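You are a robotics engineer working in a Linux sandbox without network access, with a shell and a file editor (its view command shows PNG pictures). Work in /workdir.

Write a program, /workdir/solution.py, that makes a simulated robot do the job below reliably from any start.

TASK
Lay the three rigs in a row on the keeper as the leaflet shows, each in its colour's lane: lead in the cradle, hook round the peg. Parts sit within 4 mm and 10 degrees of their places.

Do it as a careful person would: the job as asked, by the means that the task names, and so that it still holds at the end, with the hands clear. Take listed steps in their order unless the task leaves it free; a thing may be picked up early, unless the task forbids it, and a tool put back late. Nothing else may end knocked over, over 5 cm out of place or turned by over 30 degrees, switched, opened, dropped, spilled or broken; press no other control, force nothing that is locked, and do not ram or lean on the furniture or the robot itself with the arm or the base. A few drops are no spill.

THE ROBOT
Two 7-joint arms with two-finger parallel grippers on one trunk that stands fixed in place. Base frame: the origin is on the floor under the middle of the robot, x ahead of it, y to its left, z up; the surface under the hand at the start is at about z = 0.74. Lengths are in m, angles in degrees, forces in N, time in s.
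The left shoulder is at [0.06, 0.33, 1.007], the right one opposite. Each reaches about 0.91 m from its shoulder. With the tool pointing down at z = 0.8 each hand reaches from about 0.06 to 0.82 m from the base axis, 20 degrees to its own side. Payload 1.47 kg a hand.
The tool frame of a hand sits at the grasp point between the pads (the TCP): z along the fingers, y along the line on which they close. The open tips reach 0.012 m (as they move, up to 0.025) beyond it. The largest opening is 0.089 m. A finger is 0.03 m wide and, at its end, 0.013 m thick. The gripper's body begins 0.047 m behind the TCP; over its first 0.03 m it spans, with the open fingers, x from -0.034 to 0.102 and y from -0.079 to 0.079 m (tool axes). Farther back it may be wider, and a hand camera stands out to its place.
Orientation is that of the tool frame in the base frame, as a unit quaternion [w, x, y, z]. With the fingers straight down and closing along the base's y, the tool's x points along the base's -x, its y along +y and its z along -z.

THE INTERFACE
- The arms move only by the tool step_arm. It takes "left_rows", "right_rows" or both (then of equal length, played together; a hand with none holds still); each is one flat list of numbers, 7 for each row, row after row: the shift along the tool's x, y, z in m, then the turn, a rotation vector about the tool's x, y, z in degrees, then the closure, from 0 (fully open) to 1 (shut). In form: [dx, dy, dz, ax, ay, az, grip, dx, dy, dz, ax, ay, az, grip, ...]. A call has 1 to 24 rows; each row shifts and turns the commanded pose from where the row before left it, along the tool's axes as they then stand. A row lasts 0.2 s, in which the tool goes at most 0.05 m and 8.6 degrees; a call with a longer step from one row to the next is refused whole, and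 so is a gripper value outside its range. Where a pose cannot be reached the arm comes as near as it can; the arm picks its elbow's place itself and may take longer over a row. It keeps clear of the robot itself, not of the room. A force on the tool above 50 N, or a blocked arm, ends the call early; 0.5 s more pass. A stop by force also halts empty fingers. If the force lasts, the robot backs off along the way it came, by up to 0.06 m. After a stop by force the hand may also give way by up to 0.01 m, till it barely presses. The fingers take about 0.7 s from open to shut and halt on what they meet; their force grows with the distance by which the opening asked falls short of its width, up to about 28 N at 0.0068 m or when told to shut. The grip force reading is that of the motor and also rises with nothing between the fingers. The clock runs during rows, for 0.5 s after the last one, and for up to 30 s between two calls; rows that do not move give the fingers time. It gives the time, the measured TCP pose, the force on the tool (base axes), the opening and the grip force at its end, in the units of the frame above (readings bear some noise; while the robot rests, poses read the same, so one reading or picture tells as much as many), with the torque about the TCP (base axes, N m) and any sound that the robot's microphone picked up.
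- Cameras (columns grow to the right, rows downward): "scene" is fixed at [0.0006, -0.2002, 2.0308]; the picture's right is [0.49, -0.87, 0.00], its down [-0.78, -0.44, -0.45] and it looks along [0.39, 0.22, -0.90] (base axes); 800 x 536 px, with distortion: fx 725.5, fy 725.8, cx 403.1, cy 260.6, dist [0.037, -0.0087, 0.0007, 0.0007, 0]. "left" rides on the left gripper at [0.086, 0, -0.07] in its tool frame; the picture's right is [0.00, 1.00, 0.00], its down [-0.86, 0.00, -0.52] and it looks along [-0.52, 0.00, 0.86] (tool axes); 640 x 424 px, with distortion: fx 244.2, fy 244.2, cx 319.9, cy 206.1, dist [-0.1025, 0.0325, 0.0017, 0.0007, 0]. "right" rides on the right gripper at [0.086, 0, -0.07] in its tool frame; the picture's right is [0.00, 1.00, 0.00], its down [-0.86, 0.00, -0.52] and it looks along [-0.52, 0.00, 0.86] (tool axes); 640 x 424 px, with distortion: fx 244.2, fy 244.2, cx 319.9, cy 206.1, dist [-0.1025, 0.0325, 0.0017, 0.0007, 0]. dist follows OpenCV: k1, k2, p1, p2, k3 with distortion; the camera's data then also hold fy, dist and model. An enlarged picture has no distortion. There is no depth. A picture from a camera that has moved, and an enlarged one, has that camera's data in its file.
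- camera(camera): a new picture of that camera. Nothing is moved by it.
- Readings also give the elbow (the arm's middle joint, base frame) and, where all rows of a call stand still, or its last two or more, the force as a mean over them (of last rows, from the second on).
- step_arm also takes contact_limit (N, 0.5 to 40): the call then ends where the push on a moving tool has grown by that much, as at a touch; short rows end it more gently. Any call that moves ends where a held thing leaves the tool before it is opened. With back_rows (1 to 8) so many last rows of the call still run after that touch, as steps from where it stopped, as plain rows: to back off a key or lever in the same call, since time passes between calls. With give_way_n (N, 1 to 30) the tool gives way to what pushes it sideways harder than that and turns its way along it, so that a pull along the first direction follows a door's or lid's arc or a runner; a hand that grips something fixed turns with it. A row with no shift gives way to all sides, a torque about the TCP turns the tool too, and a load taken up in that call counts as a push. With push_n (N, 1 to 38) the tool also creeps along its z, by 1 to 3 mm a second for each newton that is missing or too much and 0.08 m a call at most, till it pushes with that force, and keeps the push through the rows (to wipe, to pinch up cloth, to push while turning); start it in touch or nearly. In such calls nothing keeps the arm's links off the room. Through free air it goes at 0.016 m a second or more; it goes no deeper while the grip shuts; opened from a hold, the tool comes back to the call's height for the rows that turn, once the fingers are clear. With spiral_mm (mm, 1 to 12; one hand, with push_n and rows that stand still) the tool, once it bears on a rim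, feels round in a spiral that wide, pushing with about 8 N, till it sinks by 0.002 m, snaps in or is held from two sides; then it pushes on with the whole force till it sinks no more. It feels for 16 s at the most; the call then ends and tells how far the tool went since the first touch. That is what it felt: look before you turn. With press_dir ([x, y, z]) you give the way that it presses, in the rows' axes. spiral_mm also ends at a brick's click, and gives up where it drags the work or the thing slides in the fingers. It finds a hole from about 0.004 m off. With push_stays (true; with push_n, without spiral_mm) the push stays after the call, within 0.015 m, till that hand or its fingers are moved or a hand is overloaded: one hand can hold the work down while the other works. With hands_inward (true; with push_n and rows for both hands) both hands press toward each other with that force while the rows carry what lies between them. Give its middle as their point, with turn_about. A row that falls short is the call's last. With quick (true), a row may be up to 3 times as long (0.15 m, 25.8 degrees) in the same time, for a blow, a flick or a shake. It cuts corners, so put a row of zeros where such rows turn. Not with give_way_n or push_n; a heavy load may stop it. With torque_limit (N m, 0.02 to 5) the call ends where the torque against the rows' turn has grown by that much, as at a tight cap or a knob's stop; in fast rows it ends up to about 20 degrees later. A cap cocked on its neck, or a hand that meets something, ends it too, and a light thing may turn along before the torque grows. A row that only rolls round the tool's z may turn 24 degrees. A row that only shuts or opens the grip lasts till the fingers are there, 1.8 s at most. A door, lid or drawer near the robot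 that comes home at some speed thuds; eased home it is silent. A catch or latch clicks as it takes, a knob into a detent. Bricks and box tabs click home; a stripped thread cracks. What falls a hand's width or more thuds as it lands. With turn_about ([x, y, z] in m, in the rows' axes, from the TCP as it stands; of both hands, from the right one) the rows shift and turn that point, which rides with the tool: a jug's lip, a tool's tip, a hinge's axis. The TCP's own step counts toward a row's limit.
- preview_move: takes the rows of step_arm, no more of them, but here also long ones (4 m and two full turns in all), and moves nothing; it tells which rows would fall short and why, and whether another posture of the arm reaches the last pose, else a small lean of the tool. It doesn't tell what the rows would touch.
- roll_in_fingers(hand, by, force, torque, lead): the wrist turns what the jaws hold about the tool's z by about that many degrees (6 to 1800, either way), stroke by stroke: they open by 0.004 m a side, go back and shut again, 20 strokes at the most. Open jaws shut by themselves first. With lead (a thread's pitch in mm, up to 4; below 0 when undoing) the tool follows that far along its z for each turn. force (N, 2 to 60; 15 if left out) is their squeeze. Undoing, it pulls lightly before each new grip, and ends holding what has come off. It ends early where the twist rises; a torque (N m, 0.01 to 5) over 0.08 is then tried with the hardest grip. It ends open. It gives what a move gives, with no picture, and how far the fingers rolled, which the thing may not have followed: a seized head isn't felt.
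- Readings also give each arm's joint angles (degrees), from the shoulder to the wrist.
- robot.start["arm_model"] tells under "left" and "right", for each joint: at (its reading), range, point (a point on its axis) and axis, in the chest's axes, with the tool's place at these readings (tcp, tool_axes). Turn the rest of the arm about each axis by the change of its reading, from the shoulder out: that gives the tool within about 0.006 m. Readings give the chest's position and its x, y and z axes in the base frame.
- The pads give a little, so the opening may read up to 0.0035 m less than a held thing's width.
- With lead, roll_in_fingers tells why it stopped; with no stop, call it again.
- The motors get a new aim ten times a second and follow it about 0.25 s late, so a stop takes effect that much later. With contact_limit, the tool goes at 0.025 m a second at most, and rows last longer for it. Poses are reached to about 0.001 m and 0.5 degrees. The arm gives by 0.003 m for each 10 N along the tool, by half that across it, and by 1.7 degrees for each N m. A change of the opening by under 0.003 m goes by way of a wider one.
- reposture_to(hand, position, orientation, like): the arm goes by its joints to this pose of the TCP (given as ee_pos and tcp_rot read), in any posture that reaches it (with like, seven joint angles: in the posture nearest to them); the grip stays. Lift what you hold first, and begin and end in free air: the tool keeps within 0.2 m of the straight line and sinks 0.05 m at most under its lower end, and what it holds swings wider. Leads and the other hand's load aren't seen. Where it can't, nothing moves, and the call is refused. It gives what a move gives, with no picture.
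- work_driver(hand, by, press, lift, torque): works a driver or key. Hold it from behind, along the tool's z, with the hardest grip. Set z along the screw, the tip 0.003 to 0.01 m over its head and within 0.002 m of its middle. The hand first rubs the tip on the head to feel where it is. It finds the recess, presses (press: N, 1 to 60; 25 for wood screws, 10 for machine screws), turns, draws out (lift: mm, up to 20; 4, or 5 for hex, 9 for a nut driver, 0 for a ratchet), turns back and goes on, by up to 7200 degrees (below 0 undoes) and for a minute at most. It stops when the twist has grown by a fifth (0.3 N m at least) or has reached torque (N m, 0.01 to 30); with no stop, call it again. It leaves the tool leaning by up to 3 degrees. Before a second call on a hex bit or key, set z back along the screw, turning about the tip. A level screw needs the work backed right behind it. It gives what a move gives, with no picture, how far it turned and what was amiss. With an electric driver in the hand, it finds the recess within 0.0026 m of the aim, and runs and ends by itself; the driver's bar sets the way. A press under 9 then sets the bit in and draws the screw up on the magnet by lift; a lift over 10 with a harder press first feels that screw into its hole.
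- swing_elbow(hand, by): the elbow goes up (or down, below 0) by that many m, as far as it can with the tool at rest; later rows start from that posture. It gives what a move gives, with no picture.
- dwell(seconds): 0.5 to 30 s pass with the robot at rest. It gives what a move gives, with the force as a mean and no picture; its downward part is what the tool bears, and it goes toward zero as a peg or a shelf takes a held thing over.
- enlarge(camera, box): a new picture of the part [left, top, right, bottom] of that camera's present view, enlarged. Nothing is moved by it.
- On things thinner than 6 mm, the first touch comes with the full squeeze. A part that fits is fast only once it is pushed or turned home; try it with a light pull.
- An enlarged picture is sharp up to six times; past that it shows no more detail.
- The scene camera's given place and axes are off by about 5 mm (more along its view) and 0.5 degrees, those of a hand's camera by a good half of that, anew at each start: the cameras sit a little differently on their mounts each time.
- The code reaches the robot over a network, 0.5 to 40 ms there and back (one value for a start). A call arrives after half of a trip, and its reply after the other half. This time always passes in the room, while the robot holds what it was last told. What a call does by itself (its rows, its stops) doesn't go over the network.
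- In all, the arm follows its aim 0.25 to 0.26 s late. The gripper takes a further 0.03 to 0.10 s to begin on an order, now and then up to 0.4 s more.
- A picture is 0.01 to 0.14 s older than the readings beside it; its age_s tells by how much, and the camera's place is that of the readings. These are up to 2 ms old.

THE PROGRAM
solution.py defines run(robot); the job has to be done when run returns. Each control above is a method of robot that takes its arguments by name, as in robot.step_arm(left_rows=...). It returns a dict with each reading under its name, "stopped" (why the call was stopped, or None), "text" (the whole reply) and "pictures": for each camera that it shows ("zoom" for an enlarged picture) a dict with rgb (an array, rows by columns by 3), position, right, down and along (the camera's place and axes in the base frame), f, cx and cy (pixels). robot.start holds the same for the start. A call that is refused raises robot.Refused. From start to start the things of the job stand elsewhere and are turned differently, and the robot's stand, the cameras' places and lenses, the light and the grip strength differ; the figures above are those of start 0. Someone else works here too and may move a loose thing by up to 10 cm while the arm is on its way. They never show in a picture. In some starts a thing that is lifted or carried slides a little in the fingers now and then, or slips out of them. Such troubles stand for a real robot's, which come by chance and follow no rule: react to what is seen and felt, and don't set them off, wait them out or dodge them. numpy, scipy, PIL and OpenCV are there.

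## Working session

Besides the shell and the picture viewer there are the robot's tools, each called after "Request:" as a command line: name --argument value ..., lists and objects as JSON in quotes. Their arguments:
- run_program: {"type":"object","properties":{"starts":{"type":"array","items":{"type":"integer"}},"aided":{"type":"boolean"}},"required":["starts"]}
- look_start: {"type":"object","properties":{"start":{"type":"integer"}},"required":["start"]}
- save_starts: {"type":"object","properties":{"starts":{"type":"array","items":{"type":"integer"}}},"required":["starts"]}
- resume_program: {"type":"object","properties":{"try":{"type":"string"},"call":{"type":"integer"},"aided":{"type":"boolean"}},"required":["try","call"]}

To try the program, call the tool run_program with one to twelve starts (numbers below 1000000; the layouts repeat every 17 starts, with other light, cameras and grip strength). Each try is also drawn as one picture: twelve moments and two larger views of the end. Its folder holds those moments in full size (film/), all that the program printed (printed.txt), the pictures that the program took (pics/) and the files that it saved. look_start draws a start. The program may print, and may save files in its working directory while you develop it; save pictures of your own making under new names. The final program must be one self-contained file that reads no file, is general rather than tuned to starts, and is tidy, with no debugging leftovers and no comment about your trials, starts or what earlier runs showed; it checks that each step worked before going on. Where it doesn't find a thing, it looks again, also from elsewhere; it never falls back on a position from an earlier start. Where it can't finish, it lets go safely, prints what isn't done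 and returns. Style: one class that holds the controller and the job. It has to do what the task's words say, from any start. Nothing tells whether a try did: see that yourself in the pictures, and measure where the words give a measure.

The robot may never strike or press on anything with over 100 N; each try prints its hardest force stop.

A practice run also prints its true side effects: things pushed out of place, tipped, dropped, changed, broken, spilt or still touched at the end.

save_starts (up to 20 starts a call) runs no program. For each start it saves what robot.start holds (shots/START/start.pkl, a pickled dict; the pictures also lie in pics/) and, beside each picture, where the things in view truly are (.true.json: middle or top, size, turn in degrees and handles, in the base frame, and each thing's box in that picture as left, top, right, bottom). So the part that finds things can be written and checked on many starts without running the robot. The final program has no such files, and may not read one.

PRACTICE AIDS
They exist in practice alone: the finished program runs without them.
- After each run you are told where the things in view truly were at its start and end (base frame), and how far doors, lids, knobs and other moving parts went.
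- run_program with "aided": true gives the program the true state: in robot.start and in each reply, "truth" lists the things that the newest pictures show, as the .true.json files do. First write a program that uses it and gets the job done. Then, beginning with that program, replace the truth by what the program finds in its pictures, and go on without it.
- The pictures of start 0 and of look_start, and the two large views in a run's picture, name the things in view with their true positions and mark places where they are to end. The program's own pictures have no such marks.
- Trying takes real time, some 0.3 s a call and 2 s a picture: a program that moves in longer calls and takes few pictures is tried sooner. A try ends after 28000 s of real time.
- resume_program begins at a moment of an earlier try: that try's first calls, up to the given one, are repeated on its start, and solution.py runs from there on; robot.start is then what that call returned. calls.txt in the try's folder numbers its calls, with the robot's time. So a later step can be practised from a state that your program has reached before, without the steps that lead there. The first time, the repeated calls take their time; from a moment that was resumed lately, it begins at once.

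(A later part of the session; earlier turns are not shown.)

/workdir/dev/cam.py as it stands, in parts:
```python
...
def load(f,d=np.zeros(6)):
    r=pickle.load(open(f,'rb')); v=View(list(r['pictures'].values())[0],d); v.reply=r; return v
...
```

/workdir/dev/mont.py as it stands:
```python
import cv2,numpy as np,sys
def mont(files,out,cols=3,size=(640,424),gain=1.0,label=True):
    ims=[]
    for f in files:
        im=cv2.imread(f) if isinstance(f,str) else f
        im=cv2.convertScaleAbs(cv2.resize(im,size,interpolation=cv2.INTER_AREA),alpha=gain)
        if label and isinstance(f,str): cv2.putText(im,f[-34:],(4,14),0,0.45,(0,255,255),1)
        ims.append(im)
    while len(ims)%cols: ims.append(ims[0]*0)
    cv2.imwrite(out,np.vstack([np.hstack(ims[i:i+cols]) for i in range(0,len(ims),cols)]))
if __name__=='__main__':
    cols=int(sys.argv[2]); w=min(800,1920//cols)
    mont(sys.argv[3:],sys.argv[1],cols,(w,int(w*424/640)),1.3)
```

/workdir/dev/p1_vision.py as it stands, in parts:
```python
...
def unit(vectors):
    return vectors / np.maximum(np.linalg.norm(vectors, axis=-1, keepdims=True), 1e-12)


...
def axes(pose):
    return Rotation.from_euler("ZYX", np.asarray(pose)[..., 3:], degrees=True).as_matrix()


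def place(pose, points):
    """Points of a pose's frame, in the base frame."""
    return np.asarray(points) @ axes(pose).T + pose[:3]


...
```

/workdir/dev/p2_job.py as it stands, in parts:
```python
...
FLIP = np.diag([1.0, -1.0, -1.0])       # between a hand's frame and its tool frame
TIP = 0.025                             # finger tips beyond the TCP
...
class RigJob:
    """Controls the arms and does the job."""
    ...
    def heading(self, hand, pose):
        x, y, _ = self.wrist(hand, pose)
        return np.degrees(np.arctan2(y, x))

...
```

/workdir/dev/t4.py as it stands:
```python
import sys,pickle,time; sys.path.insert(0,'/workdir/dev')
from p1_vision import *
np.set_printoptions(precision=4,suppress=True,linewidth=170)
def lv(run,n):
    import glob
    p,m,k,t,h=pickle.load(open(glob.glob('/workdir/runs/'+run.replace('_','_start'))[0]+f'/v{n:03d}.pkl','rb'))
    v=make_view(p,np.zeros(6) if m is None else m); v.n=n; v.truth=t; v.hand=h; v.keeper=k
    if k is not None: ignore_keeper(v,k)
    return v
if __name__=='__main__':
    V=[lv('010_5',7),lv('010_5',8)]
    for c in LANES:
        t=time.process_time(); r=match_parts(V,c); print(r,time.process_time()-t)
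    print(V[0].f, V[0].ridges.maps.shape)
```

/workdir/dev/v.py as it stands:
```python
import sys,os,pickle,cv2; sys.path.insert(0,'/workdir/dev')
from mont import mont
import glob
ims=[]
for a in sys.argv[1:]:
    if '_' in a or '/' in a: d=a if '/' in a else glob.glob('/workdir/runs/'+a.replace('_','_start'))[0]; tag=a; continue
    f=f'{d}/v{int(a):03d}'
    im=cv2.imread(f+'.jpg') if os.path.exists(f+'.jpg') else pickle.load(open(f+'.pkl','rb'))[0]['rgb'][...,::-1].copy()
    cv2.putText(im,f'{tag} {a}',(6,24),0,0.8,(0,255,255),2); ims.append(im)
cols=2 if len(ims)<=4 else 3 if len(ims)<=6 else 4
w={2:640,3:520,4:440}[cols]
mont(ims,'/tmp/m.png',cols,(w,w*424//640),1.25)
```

```bash
cd /workdir; for s in 6 7 16 0; do echo == $s; cat runs/011_start$s/log.txt | cut -c1-170 | head -42; done
```

```text
== 6
   6.4  calibrate right
  25.3   keeper [0.3527 -0.2801 0.7518 -0.1 0.0 0.0] [2.  1.5 2.5] [-0.03 -0.22  0.34] 0.13 [0.36, -0.28, 0.753]
  25.3   -> None
  25.3  survey red
  33.8   -> True
  33.8  fetch red
  33.8   examine right red hook
  45.8    fit [9, 10] red hook [0.5639 0.0162 0.7443 357.7 -2.0 18.0] m0.76 w0.49 TRUE [0.5648 0.0162 0.745 ] -6 t14
  59.4    fit [11, 12] red hook [0.5756 0.0158 0.7639 270.4 -21.7 -8.6] m1.96 w0.45 TRUE [0.5893 0.0139 0.745 ] -92 t14
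  68.6    fit [13, 14] red hook [0.5726 -0.0019 0.7791 149.5 -30.3 -13.5] m1.36 w0.24 TRUE [ 0.5688 -0.0213  0.745 ] 162 t14
  68.6    -> None
  68.6   -> False
  68.6  survey red
  76.8   -> True
  76.8  fetch red
  76.8   examine right red hook
  85.0    fit [17, 18] red hook [0.5497 -0.0181 0.7471 122.8 0.1 13.0] m0.14 w0.95 TRUE [ 0.5501 -0.0181  0.745 ] 123 t13
  85.0    -> [0.5497 -0.0181 0.7471 122.8 0.1 13.0]
  85.0   pick right red hook [0.5497 -0.0181 0.7471 122.8 0.1 13.0] False 0.004
  91.4    -> [0.0001 0.0000 0.0042 0.0 0.2 13.1]
  91.4   carry right red hook [0.0001 0.0000 0.0042 0.0 0.2 13.1] . . [0.3218 -0.2450 0.7588 117.9 0.0 0.0]
 107.9    follow right the arm was blocked (f [0.3123 -0.1071 1.0472 121.0 -0.2 0.4] off [  0.  219.3  -2.6] F [-0.6, 0.0, -1.0] w 0.0137 J3 3.2
 110.2    follow right the arm was blocked (f [0.3095 -0.1305 1.0367 121.0 -0.0 1.3] off [ -2.8 196.   37.2] F [0.2, 0.6, -1.2] w 0.0137 J3 6.3
 112.7    follow right the arm was blocked (f [0.3093 -0.1592 1.0221 120.8 0.0 1.7] off [-3.2 99.3 38.6] F [-0.6, 0.1, -1.0] w 0.0137 J3 7.0
 117.8    put_down right hook [0.0001 0.0000 0.0042 0.0 0.2 13.1] [0.3218 -0.2450 0.7588 117.9 0.0 0.0]
 120.2     follow right the force on the tool  [0.3215 -0.2446 0.7702 117.9 -0.2 1.0] off [-0.3  0.5 27.7] F [0.6, -0.2, 0.5] w 0.0137 J3 -2.1
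 125.0     -> [0.3215 -0.2443 0.7755 117.9 0.0 14.1]
 125.0    -> True
 125.0   -> True
 125.0  seat red lead
 125.0   examine right red lead
 130.1    -> None
 130.1   -> False
 130.1  survey red
 160.6   -> False
 160.6  survey blue
 167.9   -> True
== 7
   6.1  calibrate right
  24.3   keeper [0.5024 -0.2793 0.7520 -0.4 0.0 0.0] [-0.4 -2.1 -1.6] [-0.25 -0.08  0.21] 0.16 [0.51, -0.28, 0.753]
  24.3   -> None
  24.3  survey red
  32.3   -> True
  32.3  fetch red
  32.3   examine right red hook
  41.6    fit [9, 10] red hook [0.5256 0.1705 0.7553 39.3 -0.1 14.1] m0.16 w1.00 TRUE [0.5259 0.17   0.754 ] 40 t13
  41.6    -> [0.5256 0.1705 0.7553 39.3 -0.1 14.1]
  41.6   pick right red hook [0.5256 0.1705 0.7553 39.3 -0.1 14.1] False 0.004
  47.9    -> [-0.0001 0.0000 0.0039 0.0 0.1 14.2]
  47.9   carry right red hook [-0.0001 0.0000 0.0039 0.0 0.1 14.2] . . [0.4717 -0.2440 0.7590 117.6 0.0 0.0]
  72.6    put_down right hook [-0.0001 0.0000 0.0039 0.0 0.1 14.2] [0.4717 -0.2440 0.7590 117.6 0.0 0.0]
  76.4     follow right the force on the tool  [0.4712 -0.2444 0.7542 117.3 0.0 -0.4] off [-0.5 -0.5 11.2] F [0.5, 1.0, 0.1] w 0.0136 J3 -12.0
  80.7     -> [0.4714 -0.2447 0.7592 117.3 0.2 13.7]
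  80.7    -> True
  80.7   -> True
  80.7  seat red lead
  80.7   examine right red lead
  85.5    fit [11, 12] red lead [0.4944 -0.3488 0.7733 113.9 -15.3 -27.1] m1.31 w1.00 TRUE [ 0.494 -0.348  0.775] 82 t90
  95.2    fit [13, 14] red lead [0.4931 -0.3485 0.7794 93.9 49.2 -23.1] m1.46 w1.00 TRUE [ 0.494 -0.348  0.775] 82 t90
 100.1    fit [15, 16] red lead [0.4935 -0.3460 0.7720 84.1 82.3 46.5] m0.40 w1.00 TRUE [ 0.494 -0.348  0.775] 82 t90
 100.1    -> None
 100.1   -> False
 100.1  survey red
 117.5   -> True
 117.5  seat red lead
 117.5   examine right red lead
 129.7    fit [21, 22] red lead [0.4937 -0.3474 0.7771 65.9 45.5 32.6] m1.07 w1.00 TRUE [ 0.494 -0.348  0.775] 82 t90
 140.1    fit [23, 24] red lead [0.4937 -0.3478 0.7744 269.7 46.0 -0.6] m1.64 w1.00 TRUE [ 0.494 -0.348  0.775] 82 t90
 145.2    fit [25, 26] red lead [0.4944 -0.3486 0.7722 107.4 -44.6 -24.8] m1.27 w1.00 TRUE [ 0.494 -0.348  0.775] 82 t90
 145.2    -> None
 145.2   -> False
 145.2  survey red
 160.2   -> True
 160.2  fetch red
 160.2   examine right red hook
 167.9    fit [31, 32] red hook [0.4698 -0.2427 0.7582 114.4 -3.6 17.8] m0.23 w0.84 TRUE [ 0.4693 -0.2437  0.757 ] 112 t14
 167.9    -> [0.4698 -0.2427 0.7582 114.4 -3.6 17.8]
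 167.9   pick right red hook [0.4698 -0.2427 0.7582 114.4 -3.6 17.8] False 0.004
 174.4    -> [0.0002 0.0000 0.0042 0.0 -1.6 18.2]
 174.4   carry right red hook [0.0002 0.0000 0.0042 0.0 -1.6 18.2] . . [0.4717 -0.2440 0.7590 117.6 0.0 0.0]
== 16
   6.2  calibrate right
  24.6   keeper [0.3532 -0.3290 0.7517 0.5 0.0 0.0] [-3.6 -2.4  0.4] [-0.    0.39 -0.32] 0.14 [0.36, -0.33, 0.753]
  24.6   -> None
  24.6  survey red
  33.8   -> True
  33.8  fetch red
  33.8   examine right red hook
  42.6    fit [9, 10] red hook [0.3730 0.1621 0.7560 334.4 0.0 10.8] m0.22 w1.00 TRUE [0.3742 0.1616 0.754 ] -27 t11
  42.6    -> [0.3730 0.1621 0.7560 334.4 0.0 10.8]
  42.6   pick right red hook [0.3730 0.1621 0.7560 334.4 0.0 10.8] False 0.004
  47.3    follow right the force on the tool  [0.3726 0.1624 0.7544 154.6 -0.3 0.1] off [-0.5  0.4  2.4] F [0.2, 0.1, 0.5] w 0.0296 J3 2.7
  47.3    feel right
  49.8     -> [0.0012 0.0223]
  52.1    follow right the force on the tool  [0.3742 0.1641 0.7549 154.5 -0.3 0.1] off [-12.6 -18.4   0.2] F [-1.0, -0.8, 2.8] w 0.0162 J3 2.8
  55.6    follow right the force on the tool  [0.3742 0.1630 0.7546 154.5 0.1 -0.1] off [-0.2 -0.6  2.6] F [-0.1, -0.1, 1.4] w 0.03 J3 3.0
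  55.6    feel right
  58.2     -> [0.0199 0.0274]
  60.1    follow right the force on the tool  [0.3746 0.1639 0.7550 154.6 0.1 -0.2] off [-14.  -19.4   0. ] F [0.2, -0.4, 3.9] w 0.0161 J3 3.2
  63.6    follow right the force on the tool  [0.3802 0.1611 0.7544 154.7 -0.3 0.2] off [-0.5 -0.   2.4] F [-0.1, 0.6, 0.8] w 0.0303 J3 3.7
  63.6    feel right
  66.1     -> [-0.0018  0.0176]
  68.0    follow right the force on the tool  [0.3810 0.1634 0.7548 154.7 -0.3 0.3] off [ -6.  -20.8   0.1] F [-1.1, -1.6, 2.7] w 0.0167 J3 3.8
  71.2    -> None
  71.2   -> False
  71.2  fetch red
  71.2   examine right red hook
  75.7    fit [11, 12] red hook [0.3794 0.1633 0.7558 339.8 -0.4 13.1] m0.17 w0.95 TRUE [0.3808 0.1627 0.754 ] -21 t13
  75.7    -> [0.3794 0.1633 0.7558 339.8 -0.4 13.1]
  75.7   pick right red hook [0.3794 0.1633 0.7558 339.8 -0.4 13.1] False 0.004
  80.2    follow right the force on the tool  [0.3796 0.1639 0.7548 159.6 0.1 -0.1] off [0.1 0.6 3. ] F [-0.4, -0.4, 1.3] w 0.0299 J3 5.1
  80.2    feel right
  82.8     -> [0.0075 0.0351]
  84.6    follow right the force on the tool  [0.3803 0.1625 0.7547 159.6 -0.2 0.2] off [-11.8 -20.8  -0.1] F [-1.3, -2.0, 3.5] w 0.016 J3 5.4
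  88.0    follow right the force on the tool  [0.3865 0.1611 0.7546 159.6 0.4 -0.4] off [ 0.2 -0.1  2.7] F [-0.1, -0.2, 1.1] w 0.0302 J3 5.4
  88.0    feel right
  90.5     -> [0.0169 0.0208]
  92.5    follow right the force on the tool  [0.3881 0.1633 0.7542 159.7 0.4 -0.6] off [-10.5 -18.9  -0.6] F [1.2, -0.5, 0.1] w 0.0164 J3 5.7
  97.7    -> [0.0092 0.0000 0.0045 180.0 0.0 13.2]
  97.7   carry right red hook [0.0092 0.0000 0.0045 180.0 0.0 13.2] . . [0.3219 -0.2943 0.7587 118.5 0.0 0.0]
 129.0    put_down right hook [0.0092 0.0000 0.0045 180.0 0.0 13.2] [0.3219 -0.2943 0.7587 118.5 0.0 0.0]
 132.7     follow right the force on the tool  [0.3179 -0.2863 0.7540 -61.3 0.2 -0.9] off [ 0.4 -0.1 11.9] F [-0.3, 0.0, 0.9] w 0.0138 J3 29.3
 137.2     -> [0.3224 -0.2945 0.7596 118.7 -0.2 14.1]
== 0
   5.8  calibrate right
  10.4   follow right None [0.5039 -0.2437 0.8614 89.9 -3.0 -0.2] off [ 1.7  3.  -1.2] F [0.5, -1.1, -0.1] w 0.0888 J3 -2.2
  24.2   keeper [0.5037 -0.2802 0.7517 0.2 0.0 0.0] [-0.2  2.3 -4. ] [-0.2   0.15 -0.38] 0.13 [0.51, -0.28, 0.753]
  24.2   -> None
  24.2  survey red
  31.9   follow right None [0.5629 0.0904 1.1004 90.4 -16.0 -1.6] off [ 0.8 -1.2  2.7] F [0.4, 0.3, 0.2] w 0.0888 J3 0.6
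  32.8   -> True
  32.8  fetch red
  32.8   examine right red hook
  41.7    fit [9, 10] red hook [0.5116 0.1546 0.7550 332.5 -0.3 12.9] m0.12 w0.95 TRUE [0.5114 0.1546 0.754 ] -28 t13
  41.7    -> [0.5116 0.1546 0.7550 332.5 -0.3 12.9]
  41.7   pick right red hook [0.5116 0.1546 0.7550 332.5 -0.3 12.9] False 0.004
  48.6    -> [-0.0006 0.0000 0.0039 180.0 -0.2 12.8]
  48.6   carry right red hook [-0.0006 0.0000 0.0039 180.0 -0.2 12.8] . . [0.4726 -0.2453 0.7587 118.2 0.0 0.0]
  79.5    put_down right hook [-0.0006 0.0000 0.0039 180.0 -0.2 12.8] [0.4726 -0.2453 0.7587 118.2 0.0 0.0]
  83.4     follow right the force on the tool  [0.4726 -0.2479 0.7537 -61.8 -0.4 -1.1] off [-0.2 -1.9 10.9] F [0.9, -0.8, 0.5] w 0.0138 J3 -5.8
  87.7     -> [0.4723 -0.2472 0.7577 118.2 0.2 13.9]
  87.7    -> True
  87.7   -> True
  87.7  seat red lead
  87.7   examine right red lead
  97.7    fit [11, 12] red lead [0.4861 -0.3489 0.7718 112.4 -19.8 26.7] m1.31 w1.00 TRUE [ 0.484 -0.346  0.775] 167 t90
 107.7    fit [13, 14] red lead [0.4849 -0.3446 0.7726 95.9 46.6 27.6] m1.67 w1.00 TRUE [ 0.484 -0.346  0.775] 167 t90
 109.2    follow right None [0.4754 -0.3249 0.8876 -67.6 0.0 0.0] off [-0.7  0.2  3.6] F [-0.6, 0.2, 0.3] w 0.089 J3 4.0
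 117.8    fit [15, 16] red lead [0.4850 -0.3477 0.7729 102.3 -47.9 27.2] m0.92 w1.00 TRUE [ 0.484 -0.346  0.775] 167 t90
 117.8    -> None
 117.8   -> False
 117.8  survey red
 132.0   -> True
 132.0  seat red lead
 132.0   examine right red lead
 143.0    fit [21, 22] red lead [0.4850 -0.3459 0.7756 257.5 -49.1 0.3] m1.47 w1.00 TRUE [ 0.484 -0.346  0.775] 167 t90
 148.4    fit [23, 24] red lead [0.4866 -0.3437 0.7696 55.4 51.4 -16.9] m1.57 w1.00 TRUE [ 0.484 -0.346  0.775] 167 t90
 158.3    fit [25, 26] red lead [0.4842 -0.3497 0.7689 79.0 -40.3 -7.5] m1.53 w1.00 TRUE [ 0.484 -0.346  0.775] 167 t90
 158.3    -> None
 158.3   -> False
 158.3  survey red
 174.9   -> True
 174.9  fetch red
 174.9   examine right red hook
 183.2    fit [31, 32] red hook [0.4733 -0.2444 0.7575 125.7 0.5 18.0] m0.22 w0.85 TRUE [ 0.4727 -0.2441  0.757 ] 125 t14
 183.2    -> [0.4733 -0.2444 0.7575 125.7 0.5 18.0]
```

```bash
cd /workdir; python3 dev/mont.py /tmp/m.png 2 runs/011_start4/film/00_0s.png runs/011_start4/film/01_22s.png runs/011_start4/film/11_338s.png runs/011_start6/film/00_0s.png; python3 - <<'E'
import pickle,glob
f=sorted(glob.glob('shots/*/start.pkl')); print(f)
s=pickle.load(open(f[0],'rb'))
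import json
print(json.dumps(s['arm_model']['right']))
print(s.keys())
E
```

```text
['shots/0/start.pkl', 'shots/1/start.pkl', 'shots/10/start.pkl', 'shots/11/start.pkl', 'shots/12/start.pkl', 'shots/13/start.pkl', 'shots/14/start.pkl', 'shots/15/start.pkl', 'shots/16/start.pkl', 'shots/2/start.pkl', 'shots/3/start.pkl', 'shots/4/start.pkl', 'shots/5/start.pkl', 'shots/6/start.pkl', 'shots/7/start.pkl', 'shots/8/start.pkl', 'shots/9/start.pkl']
{"at": [42.92, -13.62, -4.52, 116.43, -1.09, 77.14, -141.26], "range": [[-175.0, 175.0], [-116.0, 118.0], [-175.0, 175.0], [-3.0, 181.0], [-175.0, 175.0], [-95.0, 178.0], [-175.0, 175.0]], "point": [[0.06, -0.33, 0.0], [0.06, -0.33, 0.0], [0.0095, -0.377, 0.2848], [0.0495, -0.3454, 0.2971], [0.3243, -0.1267, 0.2965], [0.3243, -0.1267, 0.2965], [0.3835, -0.0791, 0.1995]], "axis": [[0.0, 0.0, 1.0], [-0.681, 0.7323, 0.0], [-0.1725, -0.1604, 0.9719], [-0.6227, 0.7822, 0.0186], [0.7602, 0.6104, -0.2224], [-0.6261, 0.7797, 0.0], [0.0001, 0.0001, -1.0]], "slides": [false, false, false, false, false, false, false], "tcp": [0.3835, -0.0791, 0.0497], "tool_axes": [[-1.0, -0.0004, -0.0001], [-0.0004, 1.0, 0.0001], [0.0001, 0.0001, -1.0]]}
dict_keys(['stopped', 'text', 'clock', 'left_ee_pos', 'left_tcp_rot', 'left_contact_force', 'left_ft_torque', 'left_width', 'left_finger_force', 'left_joint angles', 'left_elbow', 'right_ee_pos', 'right_tcp_rot', 'right_contact_force', 'right_ft_torque', 'right_width', 'right_finger_force', 'right_joint angles', 'right_elbow', 'chest position', 'chest axes', 'pictures', 'arm_model'])
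```

View /tmp/m.png

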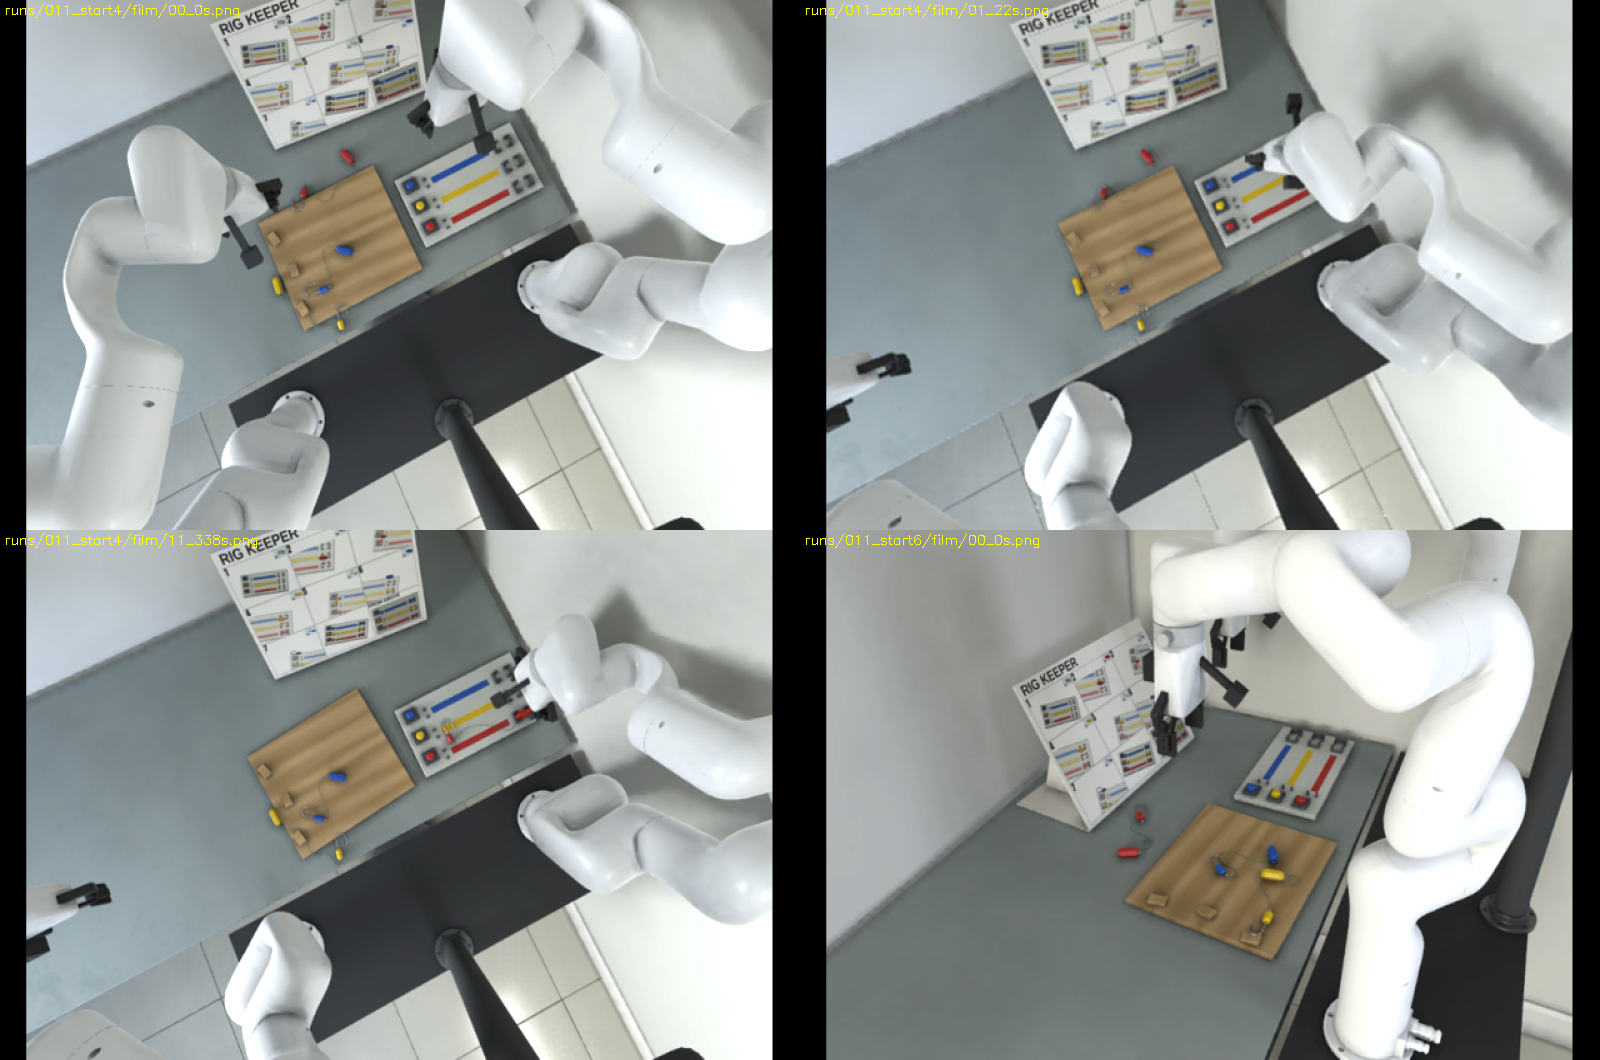

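```bash
cd /workdir; python3 dev/v.py 011_6 7 8 9 10 11 12 13 14 15 16 17 18; python3 - <<'E'
import sys; sys.path.insert(0,'dev')
from t4 import *
for n in range(1,22):
    v=lv('011_6',n)
    print(n, v.hand.round(3), [(t['name'][:8],t['centre'],t['yaw']) for t in v.truth if t['name'].startswith('red')])
E
```

```text
1 [  0.45   -0.229   1.078  90.094 -15.045  -0.094] [('red bead', [0.601, 0.008, 0.745], 97.0), ('red lead', [0.559, 0.136, 0.748], 29.0)]
2 [  0.351  -0.284   0.969  90.135 -25.831   0.135] [('red bead', [0.601, 0.006, 0.745], 70.0), ('red lead', [0.559, 0.136, 0.748], 29.0)]Traceback (most recent call last):
  File "<stdin>", line 5, in <module>
KeyError: 'yaw'
```

View /tmp/m.png

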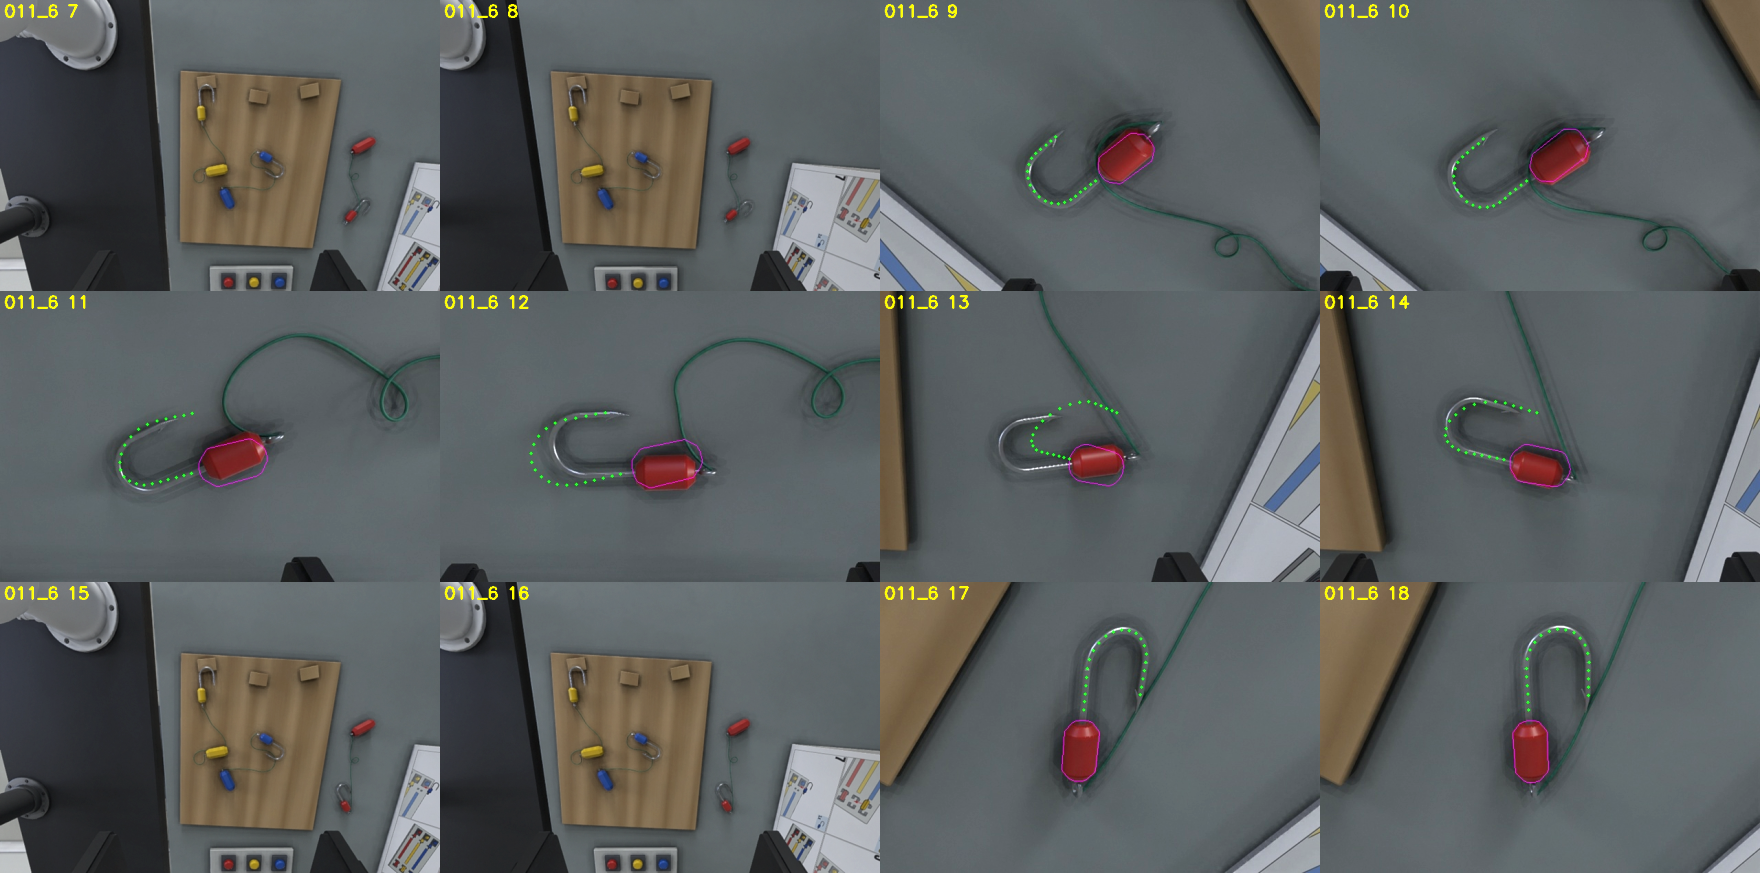

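```bash
cd /workdir; cat dev/p1_vision.py dev/p2_job.py > /tmp/lib.py; cat > dev/t5.py <<'E'
import sys,pickle; sys.path.insert(0,'/tmp')
from lib import *
np.set_printoptions(precision=3,suppress=True,linewidth=170)
class R: start=pickle.load(open('/workdir/shots/4/start.pkl','rb'))
j=RigJob(R)
m=j.model['right']; P=np.array(m['point'])+j.chest; A=unit(np.array(m['axis']))
def fk(q):
    pts=P.copy(); ax=A.copy(); tcp=j.chest+m['tcp']; tool=np.array(m['tool_axes']).T
    for i in range(7):
        T=Rotation.from_rotvec(ax[i]*(q[i]-m['at'][i]),degrees=True).as_matrix(); o=pts[i].copy()
        pts[i+1:]=o+(pts[i+1:]-o)@T.T; ax[i+1:]=ax[i+1:]@T.T; tcp=o+T@(tcp-o); tool=T@tool
    return pts,ax,tcp,tool
def ik(pose,j3):
    pose=np.array(pose,float); pos,rot=place(pose,[0,0,TIP]),axes(pose)@FLIP; h=j.heading('right',pose)
    def e(f):
        _,_,t,T=fk(np.insert(f,2,j3)); return np.r_[10*(t-pos),(T-rot).ravel()]
    return np.insert(least_squares(e,[h,10,110,0,60,h-pose[3]],x_scale=50).x,2,j3)
if __name__=='__main__':
  for p,j3 in [([0.3550,-0.2816,0.9313,-4.5,-20.2,1],3),([0.3482,-0.2716,0.9206,-26.7,-13.7,1.5],2.6),([0.3138,-0.1639,1.0489,119.9,0,0],4.3),([0.3127,-0.1725,1.0427,120,0,0],6.6),([0.3113,-0.2078,1.0136,120,0,0],6.6),([0.3247,-0.3371,0.7859,27,0,0],-15.1),([0.3073,-0.3646,0.7790,58,1,0],-18.3),([0.2995,-0.3863,0.7775,84,1,0],-26.1),([0.3160,-0.3929,0.8193,88,0,0],-20.4),
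     ([0.3123,-0.1071,1.0472,121,0,0],3.2),([0.3095,-0.1305,1.0367,121,0,0],6.3),([0.3093,-0.1592,1.0221,121,0,0],7)]:
    q=ik(p,j3); pts,ax,_,_=fk(q); print(p[:4],q.round(0),'j3pt',pts[2],'elbow',pts[3],'ax4',ax[3],'wrist',pts[4])
E
python3 dev/t5.py
```

```text
[0.355, -0.2816, 0.9313, -4.5] [ 10. -55.   3. 167.  -3.  48.  18.] j3pt [-0.178 -0.37   1.174] elbow [-0.149 -0.363  1.217] ax4 [-0.197  0.979 -0.043] wrist [ 0.192 -0.297  1.161]
[0.3482, -0.2716, 0.9206, -26.7] [ 15. -46.   3. 162.  -8.  54.  47.] j3pt [-0.145 -0.385  1.209] elbow [-0.111 -0.373  1.247] ax4 [-0.287  0.957 -0.033] wrist [ 0.218 -0.277  1.171]
[0.3138, -0.1639, 1.0489, 119.9] [ 27. -34.   4. 130.   2.  84. -89.] j3pt [-0.087 -0.405  1.249] elbow [-0.05  -0.382  1.278] ax4 [-0.511  0.859 -0.042] wrist [ 0.248 -0.202  1.321]
[0.3127, -0.1725, 1.0427, 120] [ 23. -36.   7. 132.   4.  84. -92.] j3pt [-0.098 -0.396  1.245] elbow [-0.061 -0.374  1.275] ax4 [-0.469  0.881 -0.067] wrist [ 0.245 -0.208  1.315]
[0.3113, -0.2078, 1.0136, 120] [ 17. -40.   7. 139.   4.  81. -99.] j3pt [-0.121 -0.385  1.231] elbow [-0.084 -0.367  1.265] ax4 [-0.372  0.925 -0.074] wrist [ 0.24  -0.235  1.285]
[0.3247, -0.3371, 0.7859, 27] [ 11. -24. -15. 169. -11.  35. -21.] j3pt [-0.057 -0.353  1.274] elbow [-0.009 -0.357  1.295] ax4 [0.05  0.993 0.106] wrist [ 0.249 -0.345  1.058]
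[0.3073, -0.3646, 0.779, 58] [  7. -26. -18. 171. -16.  35. -54.] j3pt [-0.068 -0.346  1.27 ] elbow [-0.022 -0.357  1.292] ax4 [0.163 0.977 0.139] wrist [ 0.234 -0.365  1.052]
[0.2995, -0.3863, 0.7775, 84] [  8. -28. -26. 172. -23.  35. -81.] j3pt [-0.078 -0.348  1.265] elbow [-0.034 -0.366  1.287] ax4 [0.266 0.941 0.209] wrist [ 0.224 -0.386  1.049]
[0.316, -0.3929, 0.8193, 88] [  4. -32. -20. 167. -15.  45. -91.] j3pt [-0.096 -0.341  1.255] elbow [-0.054 -0.356  1.281] ax4 [0.229 0.955 0.186] wrist [ 0.24  -0.39   1.091]
[0.3123, -0.1071, 1.0472, 121] [ 37. -28.   3. 126.   2.  82. -81.] j3pt [-0.048 -0.412  1.266] elbow [-0.013 -0.382  1.291] ax4 [-0.644  0.764 -0.026] wrist [ 0.254 -0.156  1.319]
[0.3095, -0.1305, 1.0367, 121] [ 30. -31.   6. 130.   3.  81. -86.] j3pt [-0.072 -0.407  1.257] elbow [-0.036 -0.38   1.284] ax4 [-0.582  0.811 -0.057] wrist [ 0.247 -0.174  1.309]
[0.3093, -0.1592, 1.0221, 121] [ 25. -35.   7. 135.   4.  80. -91.] j3pt [-0.093 -0.401  1.246] elbow [-0.057 -0.378  1.276] ax4 [-0.51   0.857 -0.07 ] wrist [ 0.244 -0.197  1.294]
```

```bash
cd /workdir; cat dev/cam.py | head -30; python3 - <<'E'
import pickle,numpy as np,cv2,json,glob,sys
sys.path.insert(0,'dev')
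from mont import mont
ims=[]
for s in range(17):
    st=pickle.load(open(f'shots/{s}/start.pkl','rb')); p=st['pictures']['scene']
    xs=np.arange(0.85,-0.05,-0.003); ys=np.arange(-0.1,-0.8,-0.003)
    G=np.stack([*np.meshgrid(xs,ys,indexing='ij'),np.full((len(xs),len(ys)),0.74)],-1).reshape(-1,3)
    R=np.array([p['right'],p['down'],p['along']]); K=np.array([[p['f'],0,p['cx']],[0,p.get('fy',p['f']),p['cy']],[0,0,1.]])
    uv=cv2.projectPoints((G-p['position'])@R.T,np.zeros(3),np.zeros(3),K,np.array(p['dist'],float))[0].reshape(len(xs),len(ys),2).astype(np.float32)
    im=cv2.remap(p['rgb'][...,::-1].copy(),uv[...,0],uv[...,1],1)
    for y in (-0.45,-0.5,-0.55,-0.6):
        c=int((-0.1-y)/0.003); im[::4,c]=(0,0,255)
    cv2.putText(im,f"{s} e{st['right_elbow'][1]:.2f}",(3,14),0,0.5,(0,255,255),1); ims.append(im)
mont(ims,'/tmp/m.png',6,(234+50,300+64),1.2)
E
```

```text
import numpy as np, cv2, pickle
from scipy.spatial.transform import Rotation as Rot
from scipy.optimize import least_squares
np.set_printoptions(precision=4,suppress=True,linewidth=160)
class View:
    def __init__(s,pic,d=np.zeros(6)):
        s.pic=pic; s.rgb=pic['rgb']
        R=np.array([pic['right'],pic['down'],pic['along']]).T
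        u,_,vt=np.linalg.svd(R); s.R0=u@vt; s.p0=np.array(pic['position'])
        s.f=np.array([pic['f'],pic.get('fy',pic['f'])]); s.c=np.array([pic['cx'],pic['cy']]); s.dist=np.array(pic.get('dist',np.zeros(5)),float)
        s.set(d)
    def set(s,d):
        s.p=s.p0+s.R0@d[:3]; s.R=s.R0@Rot.from_rotvec(d[3:6]).as_matrix()
    def proj(s,P):
        q=(np.asarray(P)-s.p)@s.R; z=np.maximum(q[...,2],1e-3); x=q[...,0]/z; y=q[...,1]/z
        k1,k2,p1,p2,k3=s.dist; r2=x*x+y*y; k=1+r2*(k1+r2*(k2+r2*k3))
        return np.stack([x*k+2*p1*x*y+p2*(r2+2*x*x),y*k+p1*(r2+2*y*y)+2*p2*x*y],-1)*s.f+s.c
    def norm(s,uv):
        uv=np.asarray(uv,float).reshape(-1,1,2)
        K=np.array([[s.f[0],0,s.c[0]],[0,s.f[1],s.c[1]],[0,0,1]])
        n=cv2.undistortPointsIter(uv,K,s.dist,None,None,(3,30,1e-9)).reshape(-1,2)
        return np.c_[n,np.ones(len(n))]
    def hit(s,uv,z):
        d=s.norm(uv)@s.R.T; return s.p+d*((z-s.p[2])/d[:,2])[:,None]
    def ortho(s,c,half,z,res):
        # rows: -x down ; cols: -y right
        xs=c[0]+half[0]-np.arange(int(2*half[0]/res))*res; ys=c[1]+half[1]-np.arange(int(2*half[1]/res))*res
        X,Y=np.meshgrid(xs,ys,indexing='ij'); uv=s.proj(np.stack([X,Y,X*0+z],-1)).astype(np.float32)
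        return cv2.remap(s.rgb,uv[...,0],uv[...,1],cv2.INTER_CUBIC)
def load(f,d=np.zeros(6)):
```

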